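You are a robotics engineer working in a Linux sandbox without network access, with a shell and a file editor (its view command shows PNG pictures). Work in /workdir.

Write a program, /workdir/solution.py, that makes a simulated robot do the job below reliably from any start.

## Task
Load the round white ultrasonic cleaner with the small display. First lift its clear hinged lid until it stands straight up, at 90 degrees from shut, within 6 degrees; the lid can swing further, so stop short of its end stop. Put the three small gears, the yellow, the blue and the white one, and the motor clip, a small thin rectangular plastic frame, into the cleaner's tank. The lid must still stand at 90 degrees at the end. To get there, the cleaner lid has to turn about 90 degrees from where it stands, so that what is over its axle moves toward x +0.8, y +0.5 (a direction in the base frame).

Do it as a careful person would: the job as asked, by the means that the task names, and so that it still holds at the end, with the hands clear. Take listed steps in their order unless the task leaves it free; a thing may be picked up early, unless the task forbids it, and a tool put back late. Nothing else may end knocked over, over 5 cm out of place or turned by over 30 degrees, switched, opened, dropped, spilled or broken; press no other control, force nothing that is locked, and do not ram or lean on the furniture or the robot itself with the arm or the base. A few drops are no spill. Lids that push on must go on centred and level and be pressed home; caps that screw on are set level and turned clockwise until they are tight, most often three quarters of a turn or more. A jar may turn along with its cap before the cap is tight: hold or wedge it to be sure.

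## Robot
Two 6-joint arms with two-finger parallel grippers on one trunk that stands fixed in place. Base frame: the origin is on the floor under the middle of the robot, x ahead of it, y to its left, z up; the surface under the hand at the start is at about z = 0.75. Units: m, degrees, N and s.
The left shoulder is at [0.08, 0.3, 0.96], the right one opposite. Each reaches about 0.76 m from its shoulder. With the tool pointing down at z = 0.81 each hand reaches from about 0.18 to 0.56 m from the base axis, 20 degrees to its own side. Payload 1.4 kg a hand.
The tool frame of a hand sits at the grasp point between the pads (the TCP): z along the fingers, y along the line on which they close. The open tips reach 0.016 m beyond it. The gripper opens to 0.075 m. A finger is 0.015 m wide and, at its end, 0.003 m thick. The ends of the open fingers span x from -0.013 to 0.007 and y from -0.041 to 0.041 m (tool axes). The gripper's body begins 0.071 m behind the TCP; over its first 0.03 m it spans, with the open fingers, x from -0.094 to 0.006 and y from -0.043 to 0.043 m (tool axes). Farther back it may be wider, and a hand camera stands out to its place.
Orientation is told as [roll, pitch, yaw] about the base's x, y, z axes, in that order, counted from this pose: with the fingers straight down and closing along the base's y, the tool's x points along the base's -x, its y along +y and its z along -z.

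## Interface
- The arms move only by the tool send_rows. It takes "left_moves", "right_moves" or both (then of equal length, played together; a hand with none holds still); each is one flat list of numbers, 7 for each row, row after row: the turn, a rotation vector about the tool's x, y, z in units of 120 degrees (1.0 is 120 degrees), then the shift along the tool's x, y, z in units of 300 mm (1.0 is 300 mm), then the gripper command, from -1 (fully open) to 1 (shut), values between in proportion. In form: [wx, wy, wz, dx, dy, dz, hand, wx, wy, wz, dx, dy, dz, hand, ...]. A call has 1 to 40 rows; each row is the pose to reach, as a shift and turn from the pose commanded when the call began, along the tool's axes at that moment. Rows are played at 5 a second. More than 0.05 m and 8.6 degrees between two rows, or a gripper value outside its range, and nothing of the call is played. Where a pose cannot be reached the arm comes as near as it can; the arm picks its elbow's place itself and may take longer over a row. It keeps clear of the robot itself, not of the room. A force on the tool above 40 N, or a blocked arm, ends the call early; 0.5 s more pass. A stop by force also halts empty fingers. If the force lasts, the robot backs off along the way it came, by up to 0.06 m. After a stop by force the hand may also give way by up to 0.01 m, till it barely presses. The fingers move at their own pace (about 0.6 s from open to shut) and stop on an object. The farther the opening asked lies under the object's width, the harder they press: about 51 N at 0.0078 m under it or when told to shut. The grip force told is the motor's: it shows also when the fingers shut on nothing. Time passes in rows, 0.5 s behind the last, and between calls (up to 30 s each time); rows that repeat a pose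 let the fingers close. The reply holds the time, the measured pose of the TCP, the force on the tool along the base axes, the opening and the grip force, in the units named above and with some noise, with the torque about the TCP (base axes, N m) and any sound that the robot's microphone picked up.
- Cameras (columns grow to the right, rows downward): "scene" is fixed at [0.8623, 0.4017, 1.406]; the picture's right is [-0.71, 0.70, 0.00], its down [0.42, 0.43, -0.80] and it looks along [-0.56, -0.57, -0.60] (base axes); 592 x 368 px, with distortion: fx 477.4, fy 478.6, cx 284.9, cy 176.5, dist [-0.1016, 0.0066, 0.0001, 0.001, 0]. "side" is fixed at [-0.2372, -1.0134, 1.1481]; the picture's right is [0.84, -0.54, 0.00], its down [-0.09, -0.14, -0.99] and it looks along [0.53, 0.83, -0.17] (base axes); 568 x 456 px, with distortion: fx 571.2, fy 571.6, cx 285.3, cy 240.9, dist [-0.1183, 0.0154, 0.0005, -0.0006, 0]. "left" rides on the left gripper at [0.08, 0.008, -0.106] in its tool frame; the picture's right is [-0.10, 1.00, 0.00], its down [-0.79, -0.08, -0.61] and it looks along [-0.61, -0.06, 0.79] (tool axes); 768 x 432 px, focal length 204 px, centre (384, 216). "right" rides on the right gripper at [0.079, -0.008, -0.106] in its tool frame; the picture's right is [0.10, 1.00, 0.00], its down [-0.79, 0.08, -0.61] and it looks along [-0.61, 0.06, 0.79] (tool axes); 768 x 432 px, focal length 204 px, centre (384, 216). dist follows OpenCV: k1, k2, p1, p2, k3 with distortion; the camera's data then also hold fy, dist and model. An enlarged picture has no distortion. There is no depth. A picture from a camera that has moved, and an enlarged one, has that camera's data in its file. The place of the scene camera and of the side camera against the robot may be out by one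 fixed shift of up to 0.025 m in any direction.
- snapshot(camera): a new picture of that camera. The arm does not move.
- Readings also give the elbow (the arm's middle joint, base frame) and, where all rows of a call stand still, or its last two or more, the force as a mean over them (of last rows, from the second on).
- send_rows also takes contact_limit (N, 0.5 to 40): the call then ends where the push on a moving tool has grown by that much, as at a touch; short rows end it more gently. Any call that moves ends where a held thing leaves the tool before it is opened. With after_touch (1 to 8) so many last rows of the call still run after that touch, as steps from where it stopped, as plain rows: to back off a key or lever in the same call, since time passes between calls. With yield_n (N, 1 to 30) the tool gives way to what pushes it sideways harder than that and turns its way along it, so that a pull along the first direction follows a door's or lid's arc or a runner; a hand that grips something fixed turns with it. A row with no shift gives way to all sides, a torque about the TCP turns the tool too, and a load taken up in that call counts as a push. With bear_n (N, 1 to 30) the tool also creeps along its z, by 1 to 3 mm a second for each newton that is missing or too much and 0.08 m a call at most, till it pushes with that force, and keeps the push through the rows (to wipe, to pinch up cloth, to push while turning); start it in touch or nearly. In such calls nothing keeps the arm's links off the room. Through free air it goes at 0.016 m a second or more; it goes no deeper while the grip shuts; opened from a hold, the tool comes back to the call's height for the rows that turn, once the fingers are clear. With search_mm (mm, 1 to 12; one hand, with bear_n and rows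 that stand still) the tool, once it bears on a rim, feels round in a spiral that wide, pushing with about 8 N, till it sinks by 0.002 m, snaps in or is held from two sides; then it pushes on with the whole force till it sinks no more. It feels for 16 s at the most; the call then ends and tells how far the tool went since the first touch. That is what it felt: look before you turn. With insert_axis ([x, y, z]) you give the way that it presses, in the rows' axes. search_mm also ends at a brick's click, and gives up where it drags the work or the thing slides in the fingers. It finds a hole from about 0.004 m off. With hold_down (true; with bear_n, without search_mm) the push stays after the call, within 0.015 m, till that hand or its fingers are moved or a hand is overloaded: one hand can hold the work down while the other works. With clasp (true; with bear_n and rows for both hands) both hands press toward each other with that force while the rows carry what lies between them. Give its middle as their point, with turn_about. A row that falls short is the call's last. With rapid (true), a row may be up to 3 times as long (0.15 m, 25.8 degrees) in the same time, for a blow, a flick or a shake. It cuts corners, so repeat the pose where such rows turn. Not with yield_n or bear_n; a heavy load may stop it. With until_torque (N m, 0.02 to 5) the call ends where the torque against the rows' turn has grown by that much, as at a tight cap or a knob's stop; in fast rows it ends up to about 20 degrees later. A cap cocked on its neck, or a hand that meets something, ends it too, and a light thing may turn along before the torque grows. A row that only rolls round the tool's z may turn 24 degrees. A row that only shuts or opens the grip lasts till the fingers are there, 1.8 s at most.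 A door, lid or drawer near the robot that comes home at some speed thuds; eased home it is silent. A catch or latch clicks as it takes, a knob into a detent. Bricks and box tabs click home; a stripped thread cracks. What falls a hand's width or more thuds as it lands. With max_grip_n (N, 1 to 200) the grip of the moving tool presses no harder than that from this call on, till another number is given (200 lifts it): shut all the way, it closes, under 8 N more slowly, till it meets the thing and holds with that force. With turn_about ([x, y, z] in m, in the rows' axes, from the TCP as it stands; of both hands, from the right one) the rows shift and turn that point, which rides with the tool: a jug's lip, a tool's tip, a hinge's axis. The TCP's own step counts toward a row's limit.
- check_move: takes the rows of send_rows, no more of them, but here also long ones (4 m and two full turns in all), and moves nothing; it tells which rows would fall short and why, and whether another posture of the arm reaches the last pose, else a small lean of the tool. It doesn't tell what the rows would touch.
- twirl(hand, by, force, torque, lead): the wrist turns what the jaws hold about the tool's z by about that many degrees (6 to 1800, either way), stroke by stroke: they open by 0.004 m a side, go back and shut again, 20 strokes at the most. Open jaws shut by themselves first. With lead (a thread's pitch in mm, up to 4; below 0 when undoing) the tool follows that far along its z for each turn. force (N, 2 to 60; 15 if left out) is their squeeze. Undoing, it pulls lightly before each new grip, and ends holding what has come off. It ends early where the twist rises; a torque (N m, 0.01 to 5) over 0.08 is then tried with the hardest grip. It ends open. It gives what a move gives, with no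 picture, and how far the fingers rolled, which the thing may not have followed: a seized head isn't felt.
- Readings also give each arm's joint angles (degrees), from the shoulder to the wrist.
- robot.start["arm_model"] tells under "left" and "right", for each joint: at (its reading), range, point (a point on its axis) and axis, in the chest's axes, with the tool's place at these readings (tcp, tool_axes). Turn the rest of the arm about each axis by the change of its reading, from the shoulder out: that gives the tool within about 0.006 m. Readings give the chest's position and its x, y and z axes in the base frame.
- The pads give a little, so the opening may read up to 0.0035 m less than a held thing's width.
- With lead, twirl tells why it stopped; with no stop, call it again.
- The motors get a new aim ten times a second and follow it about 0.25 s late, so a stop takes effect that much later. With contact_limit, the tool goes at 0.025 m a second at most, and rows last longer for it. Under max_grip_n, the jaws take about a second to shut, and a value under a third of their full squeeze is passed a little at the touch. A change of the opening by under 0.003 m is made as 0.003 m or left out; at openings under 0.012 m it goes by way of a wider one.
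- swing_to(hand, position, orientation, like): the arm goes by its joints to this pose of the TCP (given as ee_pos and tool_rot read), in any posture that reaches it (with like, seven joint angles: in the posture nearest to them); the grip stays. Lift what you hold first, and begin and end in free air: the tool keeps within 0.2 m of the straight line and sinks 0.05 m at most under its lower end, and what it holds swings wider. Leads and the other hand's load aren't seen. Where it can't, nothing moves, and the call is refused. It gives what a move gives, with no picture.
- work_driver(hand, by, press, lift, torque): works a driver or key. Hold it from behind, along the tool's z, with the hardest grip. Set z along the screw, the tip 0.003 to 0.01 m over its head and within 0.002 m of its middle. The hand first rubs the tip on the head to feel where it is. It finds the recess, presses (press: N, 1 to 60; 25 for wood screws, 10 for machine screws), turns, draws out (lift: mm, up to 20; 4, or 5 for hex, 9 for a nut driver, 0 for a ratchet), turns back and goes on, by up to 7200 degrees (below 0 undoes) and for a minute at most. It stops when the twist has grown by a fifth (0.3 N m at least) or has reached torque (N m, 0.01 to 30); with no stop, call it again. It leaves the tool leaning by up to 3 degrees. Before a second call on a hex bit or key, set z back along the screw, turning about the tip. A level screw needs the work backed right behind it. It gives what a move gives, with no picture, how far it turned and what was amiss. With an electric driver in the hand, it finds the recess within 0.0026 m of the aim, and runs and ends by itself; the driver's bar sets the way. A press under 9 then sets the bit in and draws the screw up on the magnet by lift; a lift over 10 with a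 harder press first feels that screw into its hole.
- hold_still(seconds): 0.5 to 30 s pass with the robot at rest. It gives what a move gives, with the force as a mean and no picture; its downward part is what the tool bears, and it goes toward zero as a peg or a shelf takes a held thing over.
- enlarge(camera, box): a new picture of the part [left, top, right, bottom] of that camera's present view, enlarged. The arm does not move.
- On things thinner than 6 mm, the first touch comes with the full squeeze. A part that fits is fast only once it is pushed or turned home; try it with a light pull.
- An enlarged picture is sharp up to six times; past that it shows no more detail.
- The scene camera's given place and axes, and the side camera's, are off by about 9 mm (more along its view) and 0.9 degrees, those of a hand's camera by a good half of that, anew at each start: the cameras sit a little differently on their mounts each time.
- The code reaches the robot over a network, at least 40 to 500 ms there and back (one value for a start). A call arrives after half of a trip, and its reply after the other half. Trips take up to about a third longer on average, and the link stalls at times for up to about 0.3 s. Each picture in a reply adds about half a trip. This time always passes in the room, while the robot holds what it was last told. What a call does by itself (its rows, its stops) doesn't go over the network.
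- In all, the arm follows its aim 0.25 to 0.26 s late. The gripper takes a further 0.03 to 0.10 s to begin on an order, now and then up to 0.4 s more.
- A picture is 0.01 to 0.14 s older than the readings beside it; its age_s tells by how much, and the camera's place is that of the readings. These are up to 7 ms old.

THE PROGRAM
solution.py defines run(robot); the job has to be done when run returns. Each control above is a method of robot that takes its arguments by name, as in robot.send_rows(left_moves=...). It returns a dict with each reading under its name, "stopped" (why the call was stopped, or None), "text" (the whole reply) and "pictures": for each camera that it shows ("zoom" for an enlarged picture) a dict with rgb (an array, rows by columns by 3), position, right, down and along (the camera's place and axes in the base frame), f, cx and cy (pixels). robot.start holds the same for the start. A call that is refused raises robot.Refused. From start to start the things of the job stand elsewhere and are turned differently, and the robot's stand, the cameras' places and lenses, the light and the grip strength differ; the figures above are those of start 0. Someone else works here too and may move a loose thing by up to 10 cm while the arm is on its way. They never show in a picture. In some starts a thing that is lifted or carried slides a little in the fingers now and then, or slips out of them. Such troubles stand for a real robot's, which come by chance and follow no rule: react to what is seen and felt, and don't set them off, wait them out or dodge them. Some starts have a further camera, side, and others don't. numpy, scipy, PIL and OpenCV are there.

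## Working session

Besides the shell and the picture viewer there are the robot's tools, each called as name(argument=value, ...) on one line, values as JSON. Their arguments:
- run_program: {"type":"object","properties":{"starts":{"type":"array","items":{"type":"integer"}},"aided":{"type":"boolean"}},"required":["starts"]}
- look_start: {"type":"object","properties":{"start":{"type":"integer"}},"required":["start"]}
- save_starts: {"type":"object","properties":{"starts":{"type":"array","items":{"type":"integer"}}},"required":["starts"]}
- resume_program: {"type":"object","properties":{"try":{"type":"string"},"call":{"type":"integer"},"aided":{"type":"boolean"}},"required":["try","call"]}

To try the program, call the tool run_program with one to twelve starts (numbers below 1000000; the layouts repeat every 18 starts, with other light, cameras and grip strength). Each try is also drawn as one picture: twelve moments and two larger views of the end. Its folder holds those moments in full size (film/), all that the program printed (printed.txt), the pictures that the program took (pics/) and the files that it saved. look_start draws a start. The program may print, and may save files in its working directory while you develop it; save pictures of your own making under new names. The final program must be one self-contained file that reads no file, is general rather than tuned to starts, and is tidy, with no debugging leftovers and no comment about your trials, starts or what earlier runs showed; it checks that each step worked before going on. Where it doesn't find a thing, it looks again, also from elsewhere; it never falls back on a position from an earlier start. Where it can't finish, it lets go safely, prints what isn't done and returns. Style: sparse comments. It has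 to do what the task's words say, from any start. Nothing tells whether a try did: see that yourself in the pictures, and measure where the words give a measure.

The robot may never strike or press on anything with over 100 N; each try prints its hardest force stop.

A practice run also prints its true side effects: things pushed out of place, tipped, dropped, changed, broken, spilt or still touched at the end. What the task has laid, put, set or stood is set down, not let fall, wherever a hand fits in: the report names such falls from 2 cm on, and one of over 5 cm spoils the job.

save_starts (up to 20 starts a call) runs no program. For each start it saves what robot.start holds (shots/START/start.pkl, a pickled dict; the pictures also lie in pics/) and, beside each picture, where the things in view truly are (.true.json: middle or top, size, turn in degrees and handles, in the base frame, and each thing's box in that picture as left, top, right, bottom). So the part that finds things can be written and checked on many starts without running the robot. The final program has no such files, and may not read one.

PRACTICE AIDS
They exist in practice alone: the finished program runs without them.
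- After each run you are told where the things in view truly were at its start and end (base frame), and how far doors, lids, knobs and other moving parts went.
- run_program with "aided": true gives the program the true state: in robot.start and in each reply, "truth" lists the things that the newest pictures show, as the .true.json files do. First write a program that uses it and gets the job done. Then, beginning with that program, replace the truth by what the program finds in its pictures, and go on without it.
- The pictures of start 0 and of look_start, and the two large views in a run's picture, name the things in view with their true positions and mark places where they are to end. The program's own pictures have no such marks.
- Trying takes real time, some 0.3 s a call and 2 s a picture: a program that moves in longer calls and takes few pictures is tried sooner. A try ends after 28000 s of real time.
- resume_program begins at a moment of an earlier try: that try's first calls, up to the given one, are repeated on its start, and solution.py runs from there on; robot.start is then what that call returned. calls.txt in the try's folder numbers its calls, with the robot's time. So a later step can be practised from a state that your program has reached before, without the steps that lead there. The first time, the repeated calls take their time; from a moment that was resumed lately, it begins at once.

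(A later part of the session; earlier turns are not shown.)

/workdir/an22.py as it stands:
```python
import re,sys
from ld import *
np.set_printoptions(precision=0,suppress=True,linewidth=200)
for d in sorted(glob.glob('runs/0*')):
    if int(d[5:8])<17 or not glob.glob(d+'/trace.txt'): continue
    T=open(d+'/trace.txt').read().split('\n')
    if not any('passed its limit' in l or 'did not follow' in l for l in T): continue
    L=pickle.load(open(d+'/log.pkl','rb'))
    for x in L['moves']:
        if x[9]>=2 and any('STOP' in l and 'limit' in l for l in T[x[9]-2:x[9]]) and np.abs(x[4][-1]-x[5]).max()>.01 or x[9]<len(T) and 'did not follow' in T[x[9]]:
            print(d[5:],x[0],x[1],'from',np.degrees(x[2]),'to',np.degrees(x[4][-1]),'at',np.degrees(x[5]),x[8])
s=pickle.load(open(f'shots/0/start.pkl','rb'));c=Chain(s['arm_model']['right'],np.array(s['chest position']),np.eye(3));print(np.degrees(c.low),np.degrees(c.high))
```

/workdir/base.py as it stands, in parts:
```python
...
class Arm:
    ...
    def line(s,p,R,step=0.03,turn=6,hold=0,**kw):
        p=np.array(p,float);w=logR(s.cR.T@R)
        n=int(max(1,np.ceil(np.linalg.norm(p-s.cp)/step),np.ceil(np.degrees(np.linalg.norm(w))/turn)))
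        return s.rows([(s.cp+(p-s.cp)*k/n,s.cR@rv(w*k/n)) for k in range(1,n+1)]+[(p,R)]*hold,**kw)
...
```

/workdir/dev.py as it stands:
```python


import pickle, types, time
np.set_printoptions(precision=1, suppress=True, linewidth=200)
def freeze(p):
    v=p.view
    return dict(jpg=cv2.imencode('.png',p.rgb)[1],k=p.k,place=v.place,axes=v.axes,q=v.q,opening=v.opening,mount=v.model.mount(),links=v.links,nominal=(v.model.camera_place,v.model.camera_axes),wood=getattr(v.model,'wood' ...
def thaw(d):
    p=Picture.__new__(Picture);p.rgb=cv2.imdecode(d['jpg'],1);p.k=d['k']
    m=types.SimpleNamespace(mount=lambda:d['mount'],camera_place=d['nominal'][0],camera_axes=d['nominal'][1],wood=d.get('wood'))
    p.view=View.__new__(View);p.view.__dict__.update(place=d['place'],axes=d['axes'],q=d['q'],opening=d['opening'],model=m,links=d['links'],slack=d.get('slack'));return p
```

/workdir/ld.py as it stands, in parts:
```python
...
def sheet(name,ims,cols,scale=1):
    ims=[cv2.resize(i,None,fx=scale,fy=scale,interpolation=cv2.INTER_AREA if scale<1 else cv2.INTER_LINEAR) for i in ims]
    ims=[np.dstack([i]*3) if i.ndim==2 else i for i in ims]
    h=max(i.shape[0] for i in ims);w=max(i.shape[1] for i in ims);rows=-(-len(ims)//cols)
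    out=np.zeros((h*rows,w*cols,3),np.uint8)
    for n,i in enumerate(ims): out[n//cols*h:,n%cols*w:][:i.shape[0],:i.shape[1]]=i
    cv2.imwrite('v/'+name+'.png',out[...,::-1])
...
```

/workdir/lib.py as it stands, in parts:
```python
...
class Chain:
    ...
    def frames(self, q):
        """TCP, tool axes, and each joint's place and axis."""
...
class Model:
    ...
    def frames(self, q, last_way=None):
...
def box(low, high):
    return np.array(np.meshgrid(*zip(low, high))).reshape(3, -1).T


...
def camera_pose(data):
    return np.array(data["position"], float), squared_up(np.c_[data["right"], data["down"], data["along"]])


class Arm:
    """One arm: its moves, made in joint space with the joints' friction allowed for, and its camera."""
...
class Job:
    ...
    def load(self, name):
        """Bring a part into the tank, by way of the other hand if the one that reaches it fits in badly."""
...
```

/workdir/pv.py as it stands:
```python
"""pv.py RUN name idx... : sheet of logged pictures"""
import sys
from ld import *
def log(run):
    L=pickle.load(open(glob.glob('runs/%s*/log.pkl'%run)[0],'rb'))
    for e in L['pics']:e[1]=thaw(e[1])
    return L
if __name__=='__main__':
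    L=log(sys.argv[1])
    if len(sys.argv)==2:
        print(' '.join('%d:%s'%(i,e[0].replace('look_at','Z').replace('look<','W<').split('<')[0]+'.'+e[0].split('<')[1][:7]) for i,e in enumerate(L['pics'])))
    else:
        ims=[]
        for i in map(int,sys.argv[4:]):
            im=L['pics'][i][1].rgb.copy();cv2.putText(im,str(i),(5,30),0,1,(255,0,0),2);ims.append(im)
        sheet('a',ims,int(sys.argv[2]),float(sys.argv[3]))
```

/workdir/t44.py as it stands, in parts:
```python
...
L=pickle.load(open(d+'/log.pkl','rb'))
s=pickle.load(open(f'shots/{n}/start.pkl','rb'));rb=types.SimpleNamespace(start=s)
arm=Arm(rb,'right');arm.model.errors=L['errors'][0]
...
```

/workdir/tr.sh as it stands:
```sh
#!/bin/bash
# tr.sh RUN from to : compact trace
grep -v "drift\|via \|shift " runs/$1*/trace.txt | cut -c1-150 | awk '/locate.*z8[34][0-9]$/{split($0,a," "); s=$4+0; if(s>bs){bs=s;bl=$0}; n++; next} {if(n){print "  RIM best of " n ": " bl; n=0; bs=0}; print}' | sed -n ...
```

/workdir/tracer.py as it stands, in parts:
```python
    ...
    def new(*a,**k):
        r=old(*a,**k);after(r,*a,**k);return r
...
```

```bash
cd /workdir && sed -n '/locate#43/,/locate#46/p' runs/012_start12/trace.txt | cut -c1-170; ls runs/012_start12 runs/012_start12/film; tail -5 runs/012_start12/printed.txt; grep -n "" runs/012_start12/calls.txt | sed -n 1,5p | cut -c1-200; grep -l "t55\|t60" runs/*/trace.txt
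```

```text
  locate#43 blue gear 0.82 [ 535.8 -140.6] off [-1.  -0.3] links 7 el 42 z750
   drift [ 0.3 -0.1 -0. ] links 7
   go close_in<basin<<lambda> miss [ 1.9  0.1 -5.8] F [-7.6, -2.3, 5.0] w27.4 t237
   jaws 0.0 -> 0.0 40.5 N
   go basin<<lambda><_run_code miss [-0.2 -0.   2.2] F [1.8, 0.8, -1.6] w0.0 t243
   drift [ 0.3 -0.1 -0. ] links 7
   go basin<<lambda><_run_code miss [1.4 0.8 0.9] F [-1.1, -0.9, 2.2] w0.0 t245
   jaws 28.0 -> 27.7 0.2 N
   go withdraw<basin<<lambda> miss [-1.4  1.2  1.9] F [-0.3, -0.1, -2.3] w28.1 t250
   go basin<<lambda><_run_code miss [0.9 0.3 0.9] F [-1.9, -1.9, 1.4] w28.1 t253
  locate#47 blue gear 0.81 [ 544.1 -134.6] off [8.2 6. ] links 7 el 42 z750
   drift [ 0.3 -0.3  0.2] links 7
   go close_in<basin<<lambda> miss [ 3.1  1.8 -6.3] F [-7.2, -3.5, 5.5] w28.1 t260
   go close_in<basin<<lambda> miss [0.7 0.8 3. ] F [4.4, 1.0, -1.4] w28.1 t261
   go close_in<basin<<lambda> miss [ 3.3  0.9 -6.2] F [-7.5, -3.7, 5.3] w27.7 t263
   jaws 0.0 -> 13.3 12.7 N
   go basin<<lambda><_run_code miss [3.1 1.1 5.3] F [1.8, 0.3, -2.3] w13.3 t269
   drift [ 0.3 -0.3  0.2] links 7
   go basin<<lambda><_run_code miss [1.8 0.7 0.2] F [-1.0, -1.0, 3.1] w13.3 t271
   jaws 28.0 -> 28.5 0.1 N
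   go withdraw<basin<<lambda> miss [1.8 0.1 4. ] F [2.6, 1.2, -1.3] w28.5 t276
   go basin<<lambda><_run_code miss [2.5 0.8 0.8] F [-1.3, 0.3, 1.7] w28.5 t279
  locate#51 blue gear 0.86 [ 542.1 -134.6] off [-2.  0.] links 7 el 42 z750
   drift [-0.   0.3  0.1] links 7
   go close_in<basin<<lambda> miss [ 1.7  2.1 -6.4] F [-6.7, -2.7, 4.5] w28.5 t284
   go close_in<basin<<lambda> miss [1.7 0.9 3.3] F [2.8, 0.4, -1.6] w28.5 t286
   go close_in<basin<<lambda> miss [ 3.4  0.  -6. ] F [-8.8, -4.1, 5.5] w28.5 t288
   jaws 0.0 -> 0.4 0.1 N
   go basin<<lambda><_run_code miss [2.  0.6 2.7] F [5.0, 1.8, -1.8] w0.4 t294
   drift [-0.   0.3  0.1] links 7
   go basin<<lambda><_run_code miss [2.4 1.  1.2] F [-1.9, 0.2, 2.1] w0.4 t296
   jaws 28.0 -> 28.1 0.0 N
   go withdraw<basin<<lambda> miss [-0.9  0.5  2. ] F [0.5, -0.4, -2.0] w28.1 t301
  locate#55 blue gear 0.77 [ 546.3 -131.8] off [4.2 2.8] links 7 el 35 z750
   drift [ 0.2 -0.6 -0.3] links 7
   go close_in<basin<<lambda> miss [ 0.5  0.7 -5.6] F [-7.2, -3.7, 6.3] w28.1 t309
   jaws 0.0 -> 14.4 13.7 N
   go basin<<lambda><_run_code miss [-1.3 -0.5  0.2] F [0.6, 0.1, -2.5] w14.4 t315
   drift [ 0.2 -0.6 -0.3] links 7
   go basin<<lambda><_run_code miss [1.2 0.7 0.2] F [-2.0, -0.8, 2.9] w14.4 t317
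   jaws 28.0 -> 28.5 0.1 N
   go withdraw<basin<<lambda> miss [-0.1  0.   1. ] F [4.5, 1.5, -0.4] w28.5 t322
  locate#59 blue gear 0.81 [ 545.3 -132.3] off [-1.  -0.5] links 7 el 35 z750
   drift [ 0.2 -0.6 -0.3] links 7
   go close_in<basin<<lambda> miss [ 0.9  0.4 -5.6] F [-7.3, -3.0, 5.2] w28.5 t330
   jaws 0.0 -> 14.4 14.0 N
   go basin<<lambda><_run_code miss [0.4 0.  2.4] F [2.4, 1.0, -1.3] w14.4 t336
   drift [ 0.2 -0.6 -0.3] links 7
   go basin<<lambda><_run_code miss [ 1.1  0.6 -0.1] F [-0.7, -0.1, 1.6] w14.4 t338
   jaws 28.0 -> 28.1 0.1 N
   go withdraw<basin<<lambda> miss [-0.3 -0.2  0.3] F [2.9, 1.0, -0.9] w28.1 t343
  locate#63 blue gear 0.80 [ 543.8 -132.3] off [-1.5  0. ] links 7 el 35 z750
   drift [-0.4  0.5 -0.1] links 7
   go close_in<basin<<lambda> miss [-0.6  0.2 -5.8] F [-5.8, -2.0, 7.3] w28.1 t351
   jaws 0.0 -> 14.8 7.1 N
   go basin<<lambda><_run_code miss [-0.5 -0.2  1.1] F [-0.5, 0.3, -2.4] w14.8 t357
   drift [-0.4  0.5 -0.1] links 7
   go basin<<lambda><_run_code miss [ 0.7  0.1 -0.4] F [-0.1, -0.1, 2.3] w14.8 t359
   jaws 28.0 -> 27.7 0.2 N
   go withdraw<basin<<lambda> miss [-0.5  0.1  1.2] F [3.0, 0.9, -0.9] w27.7 t364
  locate#67 blue gear 0.78 [ 543.1 -133.1] off [-0.8 -0.8] links 7 el 35 z750
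   drift [ 0.3 -0.6 -0. ] links 7
   go close_in<basin<<lambda> miss [ 1.3  0.3 -5.6] F [-6.6, -2.6, 6.7] w27.7 t372
  STOP stopped in row 1 (right hand): the held thing left the tool; the commanded pose is now the measured one clock: 375.2
left_ee_pos: [0.3988, 0.2966, 0.8842]
left_tool_rot: [-0.5, -0.4, -0.7]
left_ft_force: [-0.2, -0.3, -0.5]
left_mean force: [0.15, 0.08, -0.06]
left_wrist_torque: [-0.02, -0.01, 0.0]
left_grip_width: 0.0749
left_grip_force: 0.1
left_joint angles: [0.4, 26.8, 0.0, 93.3, 59.5, 89.5, -0.3]

TROUBLE the arm was stopped: stopped in row 1 (right hand): the held thing left the tool; the commanded pose is now the measured one send<set_jaws<basin
   jaws 28.0 -> 28.1 0.0 N
   go withdraw<recover<basin miss [0.  0.3 1.1] F [3.6, 2.3, -1.5] w28.1 t379
  locate#69 blue gear 0.79 [ 528.3 -134.3] off [-14.8  -1.3] links 7 el 35 z750
   drift [ 0.   0.1 -0.1] links 7
   go close_in<basin<<lambda> miss [ 1.8  3.5 -5.9] F [-8.3, -4.5, 8.5] w27.7 t388
   go close_in<basin<<lambda> miss [0.1 0.2 1.6] F [3.9, 0.8, -2.2] w28.1 t390
   go close_in<basin<<lambda> miss [ 3.5  1.2 -5.7] F [-9.7, -4.7, 8.6] w28.1 t392
   jaws 0.0 -> 0.0 31.2 N
   go basin<<lambda><_run_code miss [1.6 1.2 3.4] F [1.5, -0.2, -2.7] w0.0 t398
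   drift [ 0.   0.1 -0.1] links 7
   go basin<<lambda><_run_code miss [1.9 0.2 0.3] F [-3.8, -1.4, 2.5] w0.0 t400
   jaws 28.0 -> 28.1 0.1 N
   go withdraw<basin<<lambda> miss [ 0.8 -0.5  1.9] F [1.0, 0.8, -3.7] w28.1 t405
runs/012_start12:
calls.txt
film
film.png
log.pkl
pics
printed.txt
solution.py
trace.txt

runs/012_start12/film:
00_0s.png
01_21s.png
02_69s.png
03_87s.png
04_106s.png
05_134s.png
06_159s.png
07_201s.png
08_237s.png
09_279s.png
10_351s.png
11_405s.png
45 3 at [ 2.1 -0.1  0.6] relax [-0.1  0.   0.4] shut [0.1 0.  0.1] F [-7.9 -0.4  5.2] [-1.3  1.   0.8] w 14.4 14.4 #62
45 -3 at [-2.5 -0.4  0.8] relax [0.  0.  0.2] shut [ 0. -0.  0.] F [-6.1  0.   7.3] [-0.4  0.1  1. ] w 14.8 14.8 #66
45 6 the arm was stopped: stopped in row 1 (right hand): the held thing left the tool; the commanded pose is now the measured one
45 -6 at [-8.   1.6  0.7] relax [-0.3 -0.1  0.4] shut [0.2 0.  0.3] F [-10.7  -1.3   8.6] [-0.8  0.3  0.2] w 0.0 0.0 #72
clock 405 cpu 66 pics 72 ['  STOP stopped in row 3 (right hand): the held thing left the tool; the commanded pose is ', 'TROUBLE the arm was stopped: stopped in row 3 (right hand): the held thing left the tool; ', '  STOP stopped in row 1 (right hand): the held thing left the tool; the commanded pose is ', 'TROUBLE the arm was stopped: stopped in row 1 (right hand): the held thing left the tool; ']
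1:1 0.1 s enlarge
2:2 2.0 s send_rows
3:3 2.2 s enlarge
4:4 4.3 s send_rows
5:5 4.5 s enlarge
runs/010_start12/trace.txt
runs/014_start36/trace.txt
runs/014_start53/trace.txt
runs/017_start56/trace.txt
runs/017_start57/trace.txt
runs/017_start61/trace.txt
runs/017_start71/trace.txt
runs/019_start76/trace.txt
runs/019_start82/trace.txt
runs/020_start105/trace.txt
runs/020_start97/trace.txt
```

```bash
cd /workdir && sed -n '/locate#41/,/locate#46/p' runs/010_start12/trace.txt | cut -c1-170; ls runs/010_start12/film; grep -h "plan_grasp.* t5[05]\|plan_grasp.* t60" runs/*/trace.txt | sort | uniq -c | head -30; cat src/b_calib.py | sed -n 1,110p
```

```text
  locate#41 white gear 0.72 [ 759.4 -212.9] off [0.5 0. ] links 7 el 31 z750
  plan_grasp right cost 5.1 gap -1 open 33 y7 t55 l0
  plan_grasp left None
  locate#43 white gear 0.67 [ 758.9 -213.2] off [ 0.  -0.3] links 7 el 27 z750
   drift [-0.1  0.7 -0.4] links 7
   go close_in<pick<load miss [-2.7  0.3 -6.3] F [-1.3, -0.4, 1.8] w33.4 t231
   go close_in<pick<load miss [2.3 1.2 8.4] F [2.2, 0.9, -1.5] w33.4 t233
   go close_in<pick<load miss [-1.4  0.6 -4.9] F [-6.3, -0.6, 1.9] w33.4 t234
   jaws 0.0 -> 15.6 13.1 N
   go withdraw<pick<load miss [1.4 1.1 4.8] F [10.2, 1.1, -2.1] w15.6 t240
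  plan_placing right cost 1.8 gap 8 open 23 y-4 t31 l3
   shift cleaner_shif [-1.5  1.6  0.2]
   drift [ 0.1  0.2 -0.5] links 7
   go set_down<load<_run_code miss [0.9 1.1 2.3] F [-3.9, -3.7, 0.5] w15.6 t249
   go close_in<set_down<load miss [-2.2 -1.9 -4.4] F [-0.1, 0.1, 1.8] w15.6 t251
   go close_in<set_down<load miss [2.2 0.6 5.8] F [5.8, 3.8, -2.0] w15.6 t252
   go close_in<set_down<load miss [-0.7 -0.5 -4.8] F [-2.8, -2.6, 1.5] w15.6 t254
   jaws 22.6 -> 22.4 0.0 N
   go withdraw<set_down<load miss [-0.3  0.7  3.3] F [-6.0, -4.8, -3.6] w22.4 t258
  locate#46 white gear 0.78 [516.2  12. ] off [16.5  5. ] links 7 el 82 z780
00_0s.png
01_21s.png
02_60s.png
03_83s.png
04_102s.png
05_123s.png
06_150s.png
07_181s.png
08_220s.png
09_262s.png
10_309s.png
11_365s.png
      1   plan_grasp left cost 12.1 gap -7 open 63 y-127 t50 l0
      1   plan_grasp left cost 2.7 gap 4 open 44 y-51 t50 l0
      1   plan_grasp left cost 21.3 gap -12 open 66 y-121 t50 l0
      1   plan_grasp left cost 3.8 gap 11 open 65 y-47 t50 l0
      1   plan_grasp left cost 3.9 gap 13 open 65 y-47 t50 l0
      1   plan_grasp left cost 4.0 gap 2 open 59 y-50 t50 l-0
      1   plan_grasp left cost 4.5 gap 13 open 65 y-47 t50 l0
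      1   plan_grasp left cost 4.5 gap 2 open 63 y-128 t50 l0
      1   plan_grasp left cost 5.1 gap -1 open 52 y-34 t50 l0
      1   plan_grasp left cost 5.4 gap -2 open 52 y-23 t50 l0
      1   plan_grasp left cost 7.0 gap -1 open 63 y-115 t50 l0
      3   plan_grasp left gap -12 open 57 y36 t50 l0
      1   plan_grasp left gap 12 open 65 y-47 t50 l0
      1   plan_grasp left gap 13 open 65 y-47 t50 l0
      1   plan_grasp right cost 2.0 gap 4 open 32 y45 t50 l0
      3   plan_grasp right cost 5.1 gap -1 open 33 y7 t55 l0
      2   plan_grasp right cost 9.1 gap -1 open 66 y-11 t50 l-0
      3   plan_grasp right cost 9.1 gap -1 open 66 y-11 t50 l0
      3   plan_grasp right cost 9.2 gap -1 open 66 y-11 t50 l0
      3   plan_grasp right gap -1 open 32 y108 t50 l0
      5   plan_grasp right gap -1 open 66 y-11 t50 l0
      3   plan_grasp right gap -2 open 57 y77 t50 l0
      3   plan_grasp right gap -2 open 66 y77 t50 l0
      3   plan_grasp right gap -4 open 59 y51 t50 l0
      1   plan_grasp right gap -5 open 66 y-10 t50 l-0
      1   plan_grasp right gap -7 open 25 y72 t50 l-0
      2   plan_grasp right gap -7 open 33 y72 t50 l-0
      1   plan_grasp right gap 0 open 34 y42 t50 l0
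      2   plan_grasp right gap 1 open 26 y42 t50 l0
      1   plan_grasp right gap 2 open 32 y50 t50 l0


# Errors of one arm: its joints' offsets, sag and play, the camera's mount, and the places of its base and its tool.
OFFSET, SAG, PLAY, MOUNT, BASE, TOOL = slice(0, 6), slice(6, 10), 10, slice(11, 17), slice(17, 23), slice(23, 26)
ERROR_MEAN = np.r_[[0] * 6, -0.02, -0.012, -0.07, -0.07, -0.002, [0] * 15]
ERROR_SIZE = np.r_[[0.04] * 6, 0.006, 0.008, 0.015, 0.04, 0.0005, np.repeat([0.005, 0.01, 0.006, 0.01, 0.003], 3)]
VIEW_SLACK = np.array([0.0005] * 3 + [0.0018] * 3)


class Model:
    """Where one hand and its camera truly are, given the joint readings."""

    def __init__(self, chain):
        self.chain = chain
        self.errors, self.expected = ERROR_MEAN.copy(), ERROR_MEAN.copy()
        self.last_way = np.zeros(6)
        self.tips_seen = []

    def loads(self, q, last_way=None):
        """The levers of the hand's weight about the joints that sag, and the side of its play that each joint is on."""
        p, rot, points, axes = self.chain.frames(q)
        levers = np.cross(axes, (p + rot @ [-0.03, 0, -0.09])[..., None, :] - points)[..., 2]
        return levers[..., 1:5], np.clip((self.last_way if last_way is None else last_way) + levers / 0.004, -1, 1)

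    def frames(self, q, last_way=None):
        e = self.errors
        levers, sides = self.loads(q, last_way)
        bent = q + e[OFFSET] + e[PLAY] * sides
        bent[..., 1:5] += e[SAG] * levers
        p, rot, points, axes = self.chain.frames(bent)
        lean, foot = turn(e[BASE][3:]), self.chain.points[0]
        shift = foot + e[BASE][:3] - lean @ foot
        return (p + rot @ e[TOOL]) @ lean.T + shift, lean @ rot, points @ lean.T + shift, axes @ lean.T

    def solve(self, p, rot, q=None):
        return self.chain.solve(p, rot, q, self.frames)

    def mount(self, errors=None):
        e = (self.errors if errors is None else errors)[MOUNT]
        return self.camera_place + e[:3], turn(e[3:]) @ self.camera_axes

    def camera(self, q, last_way=None):
        """The camera's place and axes, and how they change with the errors."""
        p, rot, points, axes = self.frames(q, last_way)
        place, mounted = self.mount()
        place = p + rot @ place
        jac = np.zeros((6, len(ERROR_SIZE)))
        jac[:, OFFSET] = self.chain.jacobian(place, points, axes)
        levers, sides = self.loads(q, last_way)
        jac[:, SAG] = jac[:, 1:5] * levers
        jac[:, PLAY] = jac[:, OFFSET] @ sides
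        jac[:, MOUNT] = np.kron(np.eye(2), rot)
        jac[:3, TOOL], jac[:, BASE] = rot, np.eye(6)
        jac[:3, BASE][:, 3:] = -skew(place - self.chain.points[0])
        return place, rot @ mounted, jac

    def tip_misses(self, errors):
        """How far the fingertips are seen from where the mount puts them, in standard errors."""
        place, axes = self.mount(errors)
        local = (np.array([tip for tip, _ in self.tips_seen]) - place) @ axes
        return (local[:, :2] / local[:, 2:] - [ray[:2] for _, ray in self.tips_seen]).ravel() / 0.0008


class View:
    """One standpoint of a hand's camera."""

    def __init__(self, model, q, opening):
        self.model, self.q, self.last_way, self.opening = model, q, model.last_way, opening
        self.slack = np.zeros(6)
        self.links = 0
        self.update()

    def update(self):
        place, axes, self.jac = self.model.camera(self.q, self.last_way)
        self.place, self.axes = place + self.slack[:3], turn(self.slack[3:]) @ axes

    def on_plane(self, rays, z=TABLE):
        d = rays @ self.axes.T
        return self.place + d * (z - self.place[2]) / np.minimum(d[..., 2:], -1e-3)


def chroma(rgb):
    v = np.log(rgb.astype(np.float32) + 6)
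    return np.stack([v[..., 0] - v[..., 1], v[..., 1] - v[..., 2]], -1)


class Picture:
    """A picture, seen from its view's best known camera pose."""

    def __init__(self, data, view):
        self.rgb, self.view = np.ascontiguousarray(data["rgb"]), view
        self.k = np.array([[data["f"], 0, data["cx"] - 0.5], [0, data["f"], data["cy"] - 0.5], [0, 0, 1]])

    def project(self, points):
        local = (points - self.view.place) @ self.view.axes
        return local[..., :2] / np.maximum(local[..., 2:], 1e-4) * self.k[0, 0] + self.k[:2, 2]

    def rays(self, uv):
        return np.concatenate([(uv - self.k[:2, 2]) / self.k[0, 0], np.ones(uv.shape[:-1] + (1,))], -1)

    def sample(self, image, points, outside=np.nan):
        """Values of an image of this picture at a two-dimensional array of points."""
        uv = np.clip(self.project(points), -9, 9999).astype(np.float32)
        return cv2.remap(np.asarray(image, np.float32), uv[..., 0], uv[..., 1], cv2.INTER_LINEAR, borderValue=[outside] * 3)

    @cached_property
    def hidden(self):
        """Where the hand is in the way."""
        place, axes = self.view.model.mount()
        mask = np.zeros(self.rgb.shape[:2], np.uint8)
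```

```bash
cd /workdir && ls v | head -80; python3 - <<'E'
from PIL import Image
import glob
ims=[]
for f,b in [('start0/pics/000_side.png',None),('runs/021_start120/film/'+sorted(__import__('os').listdir('runs/021_start120/film'))[10],None)]:
    im=Image.open(f);print(im.size);ims.append(im)
W=sum(i.size[0] for i in ims);o=Image.new('RGB',(W,max(i.size[1] for i in ims)));x=0
for i in ims:o.paste(i,(x,0));x+=i.size[0]
o.save('v/a.png')
E
```

```text
a.png
b.png
m.png
m2.png
m3.png
m4.png
scene0.png
scene1.png
scene2.png
(568, 456)
(640, 400)
```

View /workdir/v/a.png

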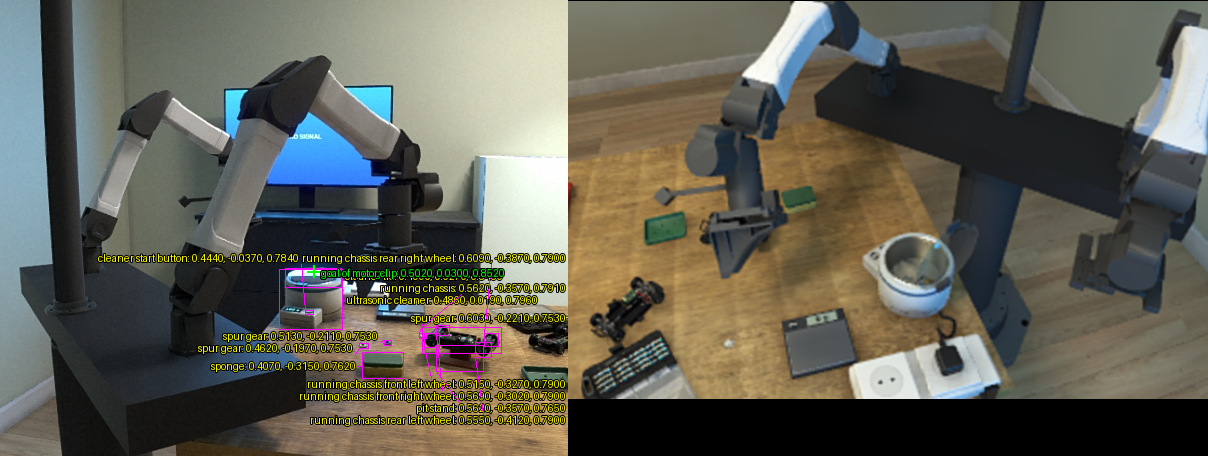

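```bash
cd /workdir && cat > t45.py <<'E'
import types
from pv import *
tiles=[]
for n in range(18):
    s=pickle.load(open(f'shots/{n}/start.pkl','rb'))
    if 'side' not in s['pictures']: continue
    P=s['pictures']['side']
    for side in('right','left'):
        c=s['pictures'][side];pl,ax=camera_pose(c);sp,sa=camera_pose(P)
        def pr(X):
            l=(X-sp)@sa
            return cv2.projectPoints(l.reshape(-1,3),np.zeros(3),np.zeros(3),np.array([[P['f'],0,P['cx']],[0,P.get('fy',P['f']),P['cy']],[0,0,1.]]),np.array(P['dist']))[0].reshape(-1,2)
        u=pr(pl)[0];x0,y0=int(u[0])-40,int(u[1])-30
        if x0<0 or y0<0: continue
        im=np.clip(P['rgb'][y0:y0+60,x0:x0+80].astype(float)*2.2,0,255).astype(np.uint8);k=5
        im=cv2.resize(im,None,fx=k,fy=k,interpolation=cv2.INTER_CUBIC)
        B=pr(pl+box((-.011,-.011,-.022),(.011,.011,0))@ax.T)
        B=(B-[x0,y0])*k
        for i in range(8):
            for j in range(i):
                if bin(i^j).count('1')==1: cv2.line(im,tuple(np.int32(B[i]+[0,-110])),tuple(np.int32(B[j]+[0,-110])),(255,255,0),1)
        cv2.circle(im,tuple(np.int32((u-[x0,y0])*k)),3,(255,0,0),-1)
        cv2.putText(im,f'{n}{side} {np.linalg.norm(pl-sp):.2f}',(5,290),0,.6,(0,255,0),1)
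        tiles.append(im)
sheet('a',tiles[:12],3,1)
E
python3 t45.py
```

```text
(no output)
```

View /workdir/v/a.png

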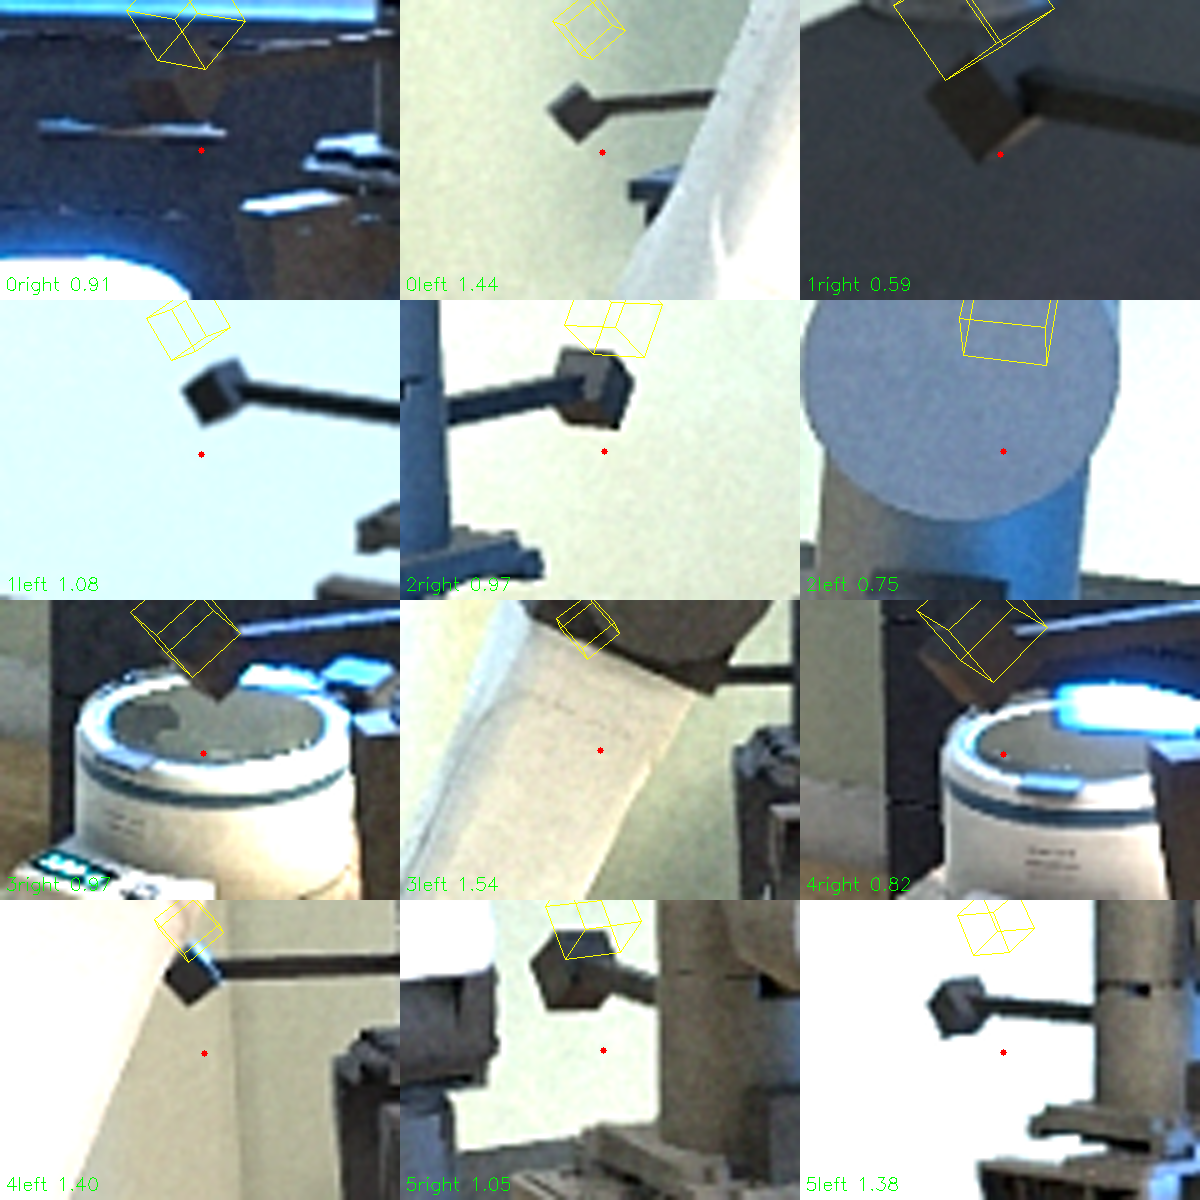

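```bash
cd /workdir && python3 an22.py | grep -a "start109\|start113\|start1[12]"; ./tr.sh 021_start113 1 30; tail -3 runs/021_start109/printed.txt | cut -c1-300; python3 pv.py 021_start109 2 1 60 62 65 67
```

```text
021_start109 right send<follow<follow from [  8.  24. 141. -26.  87.  -6.] to [  8.  31. 139. -31.  87.  -6.] at [  8.  28. 139. -29.  87.  -6.] [-0.2, -0.5, 0.2]
survey right [8, 7, 7, 8, 8, 8, 8, 5, 7] tips 2
 fit 43.614888638940656 [493.3  78.2 837.8] [ -0.3  -0.5 293.7]
 fit 50.077647731862825 [493.1  78.1 837.9] [ -0.3  -0.3 294.3]
 lidplan right 14.6 [ 0.  0. 50.  8. 90.  0. 70.  8.]
 lidplan left 0.8 [  0. 180.  20.   0.  90. 180.  30.   0.]
survey left [8, 8, 12, 14, 15, 15, 16, 6, 8, 10, 14, 5, 4, 11, 10, 9, 8, 8, 1, 0] tips 2
  LAG 10 [ 0.1  5.8  0.3 -3.9 -0.4 -0.7] q [ 29.7  66.9  26.9  78.2  77.9 -34.3] clock: 129.6 | left_ee_pos: [0.4971, 0.0392, 0.8626] | left_tool_rot:
  LAG 8 [ 0.1  5.6  0.6 -4.1 -0.3 -0.7] q [ 29.6  67.1  26.6  78.4  77.9 -34.3] clock: 132.0 | left_ee_pos: [0.4969, 0.0394, 0.8626] | left_tool_rot: 
TROUBLE arm did not follow send<follow<follow
  LAG 5 [-0.1  3.   3.1  0.8 -0.9  0. ] q [ 29.1  68.5  24.1  81.8  77.7 -35.6] clock: 133.8 | left_ee_pos: [0.4926, 0.0468, 0.861] | left_tool_rot: [
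  LAG 8 [-0.1  3.   3.6  0.8 -0.9  0. ] q [ 29.1  68.5  23.6  81.7  77.7 -35.6] clock: 136.2 | left_ee_pos: [0.4941, 0.0461, 0.863] | left_tool_rot: [
TROUBLE arm did not follow send<follow<follow
  LAG 5 [-0.2  4.3  1.1  2.3 -0.8  0.2] q [ 29.1  67.3  26.1  80.2  77.6 -35.5] clock: 138.1 | left_ee_pos: [0.4942, 0.0464, 0.8629] | left_tool_rot: 
  LAG 8 [-0.2  4.3  1.1  2.4 -0.7  0.3] q [ 29.   67.3  26.1  80.2  77.5 -35.6] clock: 140.6 | left_ee_pos: [0.4944, 0.0465, 0.863] | left_tool_rot: [
TROUBLE arm did not follow send<follow<follow
  LAG 5 [-0.1  4.1  1.5  2.1 -0.5  0.3] q [ 29.   67.5  25.7  80.5  77.3 -35.6] clock: 142.4 | left_ee_pos: [0.4943, 0.0461, 0.8631] | left_tool_rot: 
  LAG 8 [-0.1  4.   1.6  2.1 -0.5  0.3] q [ 29.   67.5  25.6  80.5  77.3 -35.6] clock: 144.9 | left_ee_pos: [0.4942, 0.0461, 0.8631] | left_tool_rot: 
TROUBLE arm did not follow send<follow<follow
 lidplan right 14.6 [ 0.  0. 50.  8. 90.  0. 70.  8.]
 lidplan left 0.8 [  0. 180.  25.   0.  90. 180.  30.   0.]
   go close_in<swing_lid<raise_lid miss [ 0.6 -2.4 -0.8] F [-2.2, 1.3, 1.5] w43.9 t154
   go close_in<swing_lid<raise_lid miss [ 0.  -0.4  1.6] F [-0.5, 0.2, -1.4] w43.9 t156
   go close_in<swing_lid<raise_lid miss [ 1.1 -1.4  1. ] F [-0.3, 1.3, 0.5] w43.9 t158
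   jaws 0.0 -> 25.9 3.9 N
   go swing_lid<raise_lid<attempt miss [-0.4  1.2  1.2] F [4.7, -1.6, 1.5] w25.9 t171
   jaws 44.0 -> 43.9 0.1 N
   go withdraw<swing_lid<raise_lid miss [-0.1  1.7  1.4] F [-4.6, -0.2, -2.9] w43.9 t176
KIN left 90.6
   lidview#24 90.0 score 1.6 rival 0.5 [ 3.3 -3.8 31.6]
LID 90.0 true 90.8
Not done: setting the yellow gear down (it slipped from the fingers into the tank)
clock 526 cpu 217 pics 73 mb 596 ['KIN right 89.7', 'LID 89.5 true 90.0', 'fingers missed yellow gear pick<load<fet', ' row 10 (right hand): held thing left to', 'LID 88.5 true 90.0', ' row 5 (right hand): held thing left too', ' row 10 (right hand): held thing left to', 'white gear is out of reach 
```

View /workdir/v/a.png

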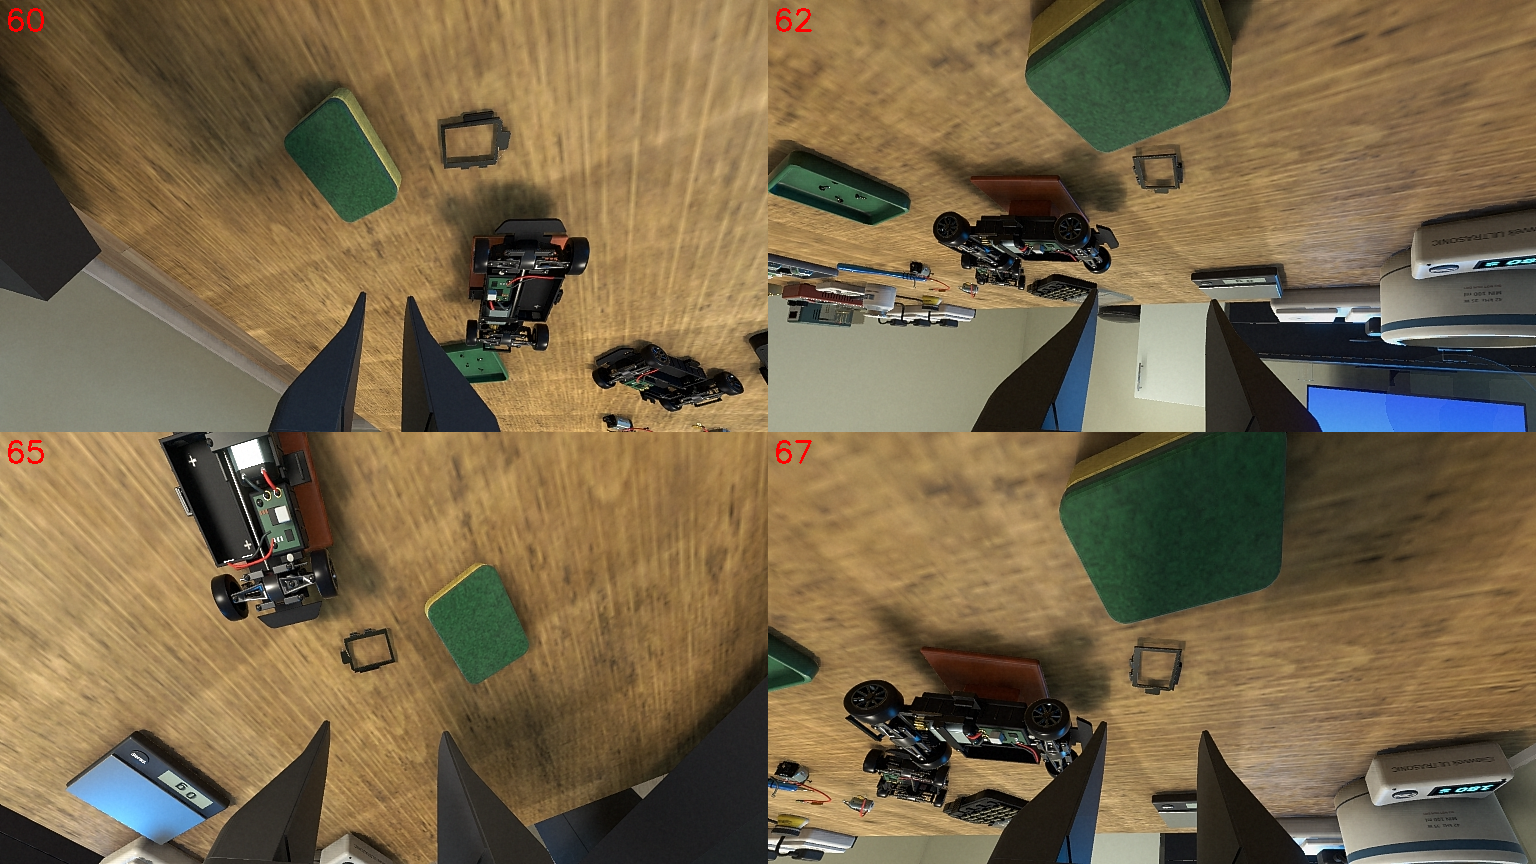

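```bash
cd /workdir && cat an13.py; python3 - <<'E'
from ld import *
import types
np.set_printoptions(precision=1,suppress=True,linewidth=220)
L=pickle.load(open('runs/021_start113/log.pkl','rb'))
s=pickle.load(open(f'shots/5/start.pkl','rb'));arm=Arm(types.SimpleNamespace(start=s),'left');arm.model.errors=L['errors'][1]
print(np.degrees(arm.model.errors[:6]),arm.model.errors[6:11],arm.model.errors[17:]*1000)
for m in L['moves']:
    if m[0]=='left' and 120<m[6]<160:
        print(m[1],'t',m[6],'n',len(m[4]),'aim',np.degrees(m[4][-1]),'q',np.degrees(m[5]),'F',m[8],'\n      read aim',arm.chain.frames(m[4][-1])[0]*1e3,'read',arm.chain.frames(m[5])[0]*1e3,'model aim',arm.model.frames(m[4][-1])[0]*1e3,'model',arm.model.frames(m[5])[0]*1e3)
E
grep -a "LAG" runs/021_start113/trace.txt | head -2
```

```text
import sys
from pv import *
L=log(sys.argv[1]);a,b=map(int,sys.argv[2:4])
for m in L['moves']:
    side,cal,q0,a0,aims,q,clock,op,F,line=m
    if a<=line<=b: print(line,cal[:30],'t%.1f'%clock,len(aims),'q',np.degrees(q).round(1),'aim-q',np.degrees(aims[-1]-q).round(1),F)
[ 1.3  0.8 -0.8 -2.6  0.5  1.3] [-0.  -0.  -0.1 -0.1 -0. ] [-11.1  -0.1   0.6  -3.6 -25.6  12.6   1.9   0.3   1.2]
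send<follow<follow t 124.2 n 22 aim [ 29.2  70.2  26.3  80.1  76.8 -35.7] q [ 29.   67.9  24.7  80.9  77.  -35.4] F [3.7, -1.2, 7.6] 
      read aim [487.7  46.2 837.7] read [494.5  44.5 864. ] model aim [485.4  38.9 839.8] model [491.1  37.5 866.8]
send<follow<follow t 129.6 n 10 aim [ 29.8  72.7  27.2  74.3  77.6 -35. ] q [ 29.7  66.9  26.9  78.2  77.9 -34.3] F [-12.0, 5.6, 13.3] 
      read aim [499.2  36.  811.5] read [497.1  39.1 862.7] model aim [496.4  29.1 814.1] model [493.7  32.  865.7]
send<follow<follow t 132.0 n 8 aim [ 29.8  72.7  27.2  74.3  77.6 -35. ] q [ 29.6  67.1  26.6  78.4  77.9 -34.3] F [-11.1, 6.2, 12.4] 
      read aim [499.2  36.  811.5] read [496.9  39.3 862.6] model aim [496.4  29.1 814.1] model [493.5  32.1 865.6]
send<follow<follow t 133.8 n 5 aim [ 29.1  71.5  27.2  82.6  76.8 -35.6] q [ 29.1  68.5  24.1  81.8  77.7 -35.6] F [-2.9, 1.2, 8.8] 
      read aim [473.3  55.2 824.7] read [492.6  46.8 861.1] model aim [471.4  48.1 825.8] model [489.4  39.8 863.7]
send<follow<follow t 136.2 n 8 aim [ 29.1  71.5  27.2  82.6  76.8 -35.6] q [ 29.1  68.5  23.6  81.7  77.7 -35.6] F [4.0, -2.4, 10.9] 
      read aim [473.3  55.2 824.7] read [494.2  46.1 863.1] model aim [471.4  48.1 825.8] model [490.9  39.1 865.8]
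send<follow<follow t 138.1 n 5 aim [ 28.9  71.5  27.2  82.6  76.8 -35.3] q [ 29.1  67.3  26.1  80.2  77.6 -35.5] F [-6.0, 2.8, 9.1] 
      read aim [474.   56.6 824.7] read [494.3  46.3 862.9] model aim [472.1  49.6 825.9] model [491.   39.3 865.7]
send<follow<follow t 140.6 n 8 aim [ 28.9  71.5  27.2  82.6  76.8 -35.3] q [ 29.   67.3  26.1  80.2  77.5 -35.6] F [-5.6, 1.9, 8.8] 
      read aim [474.   56.6 824.7] read [494.5  46.5 863. ] model aim [472.1  49.6 825.9] model [491.2  39.5 865.8]
send<follow<follow t 142.4 n 5 aim [ 28.9  71.5  27.2  82.6  76.8 -35.3] q [ 29.   67.5  25.7  80.5  77.3 -35.6] F [-5.1, 2.4, 9.7] 
      read aim [473.7  56.1 824.7] read [494.3  46.1 863.2] model aim [471.8  49.1 825.9] model [491.1  39.  865.9]
send<follow<follow t 144.9 n 8 aim [ 28.9  71.5  27.2  82.6  76.8 -35.3] q [ 29.   67.5  25.6  80.5  77.3 -35.6] F [-4.0, 2.2, 9.0] 
      read aim [473.7  56.1 824.7] read [494.2  46.1 863.2] model aim [471.8  49.1 825.9] model [491.   39.1 865.9]
send<follow<follow t 149.5 n 7 aim [ 27.8  57.2  41.7  63.   73.6 -35.5] q [ 27.9  57.9  42.1  63.9  74.1 -35.2] F [-8.9, 3.8, -2.5] 
      read aim [522.3  31.4 884.3] read [516.4  33.9 875.9] model aim [518.7  24.2 889.2] model [513.   26.7 880.5]
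send<follow<follow t 154.2 n 8 aim [ 28.5  60.4  45.6  57.   73.8 -35.2] q [ 28.3  60.   44.5  58.2  73.9 -35.3] F [-2.2, 1.3, 1.5] 
      read aim [521.9  24.1 839.7] read [523.7  26.  848.2] model aim [518.8  16.9 844.3] model [520.5  18.8 852.9]
send<follow<follow t 156.0 n 5 aim [ 28.6  58.4  42.4  60.6  74.4 -35.3] q [ 28.3  59.   43.3  60.   74.  -35.3] F [-0.5, 0.2, -1.4] 
      read aim [524.5  24.2 871.5] read [523.2  26.1 862.3] model aim [520.9  16.8 876.5] model [519.8  18.8 867.1]
send<follow<follow t 158.0 n 6 aim [ 28.8  60.8  44.9  57.3  74.5 -34.9] q [ 28.6  60.1  44.8  57.6  74.3 -35.2] F [-0.3, 1.3, 0.5] 
      read aim [522.2  22.7 839. ] read [523.4  23.5 845.9] model aim [519.   15.4 843.6] model [520.2  16.3 850.7]
send<set_jaws<swing_lid t 159.2 n 2 aim [ 28.6  60.1  44.8  57.6  74.3 -35.2] q [ 28.5  60.1  44.8  57.6  74.2 -35.2] F [0.1, -0.5, 0.1] 
      read aim [523.4  23.5 845.9] read [523.9  24.  846.1] model aim [520.2  16.3 850.7] model [520.6  16.7 850.9]
  LAG 10 [ 0.1  5.8  0.3 -3.9 -0.4 -0.7] q [ 29.7  66.9  26.9  78.2  77.9 -34.3] clock: 129.6 | left_ee_pos: [0.4971, 0.0392, 0.8626] | left_tool_rot: [-5.4, -13.4, -64.2] | left_ft_force: [-12.0, 5.6, 13.3] | left_wrist_torque: [0.11, -0.44, -0.03] | left_grip_width: 0.0436 | left_grip_force: 0.0 | left_joint angles: [29.7, 66.9, 0.0, 26.9, 78.2, 77.9, -34.3] | left_elbow: [0.2881, 0.17, 1.062
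  LAG 8 [ 0.1  5.6  0.6 -4.1 -0.3 -0.7] q [ 29.6  67.1  26.6  78.4  77.9 -34.3] clock: 132.0 | left_ee_pos: [0.4969, 0.0394, 0.8626] | left_tool_rot: [-5.5, -13.3, -64.2] | left_ft_force: [-11.1, 6.2, 12.4] | left_mean force: [-11.01, 6.2, 12.37] | left_wrist_torque: [0.02, -0.37, 0.0] | left_grip_width: 0.0436 | left_grip_force: 0.1 | left_joint angles: [29.7, 67.1, 0.0, 26.6, 78.4, 77.9, -34
```

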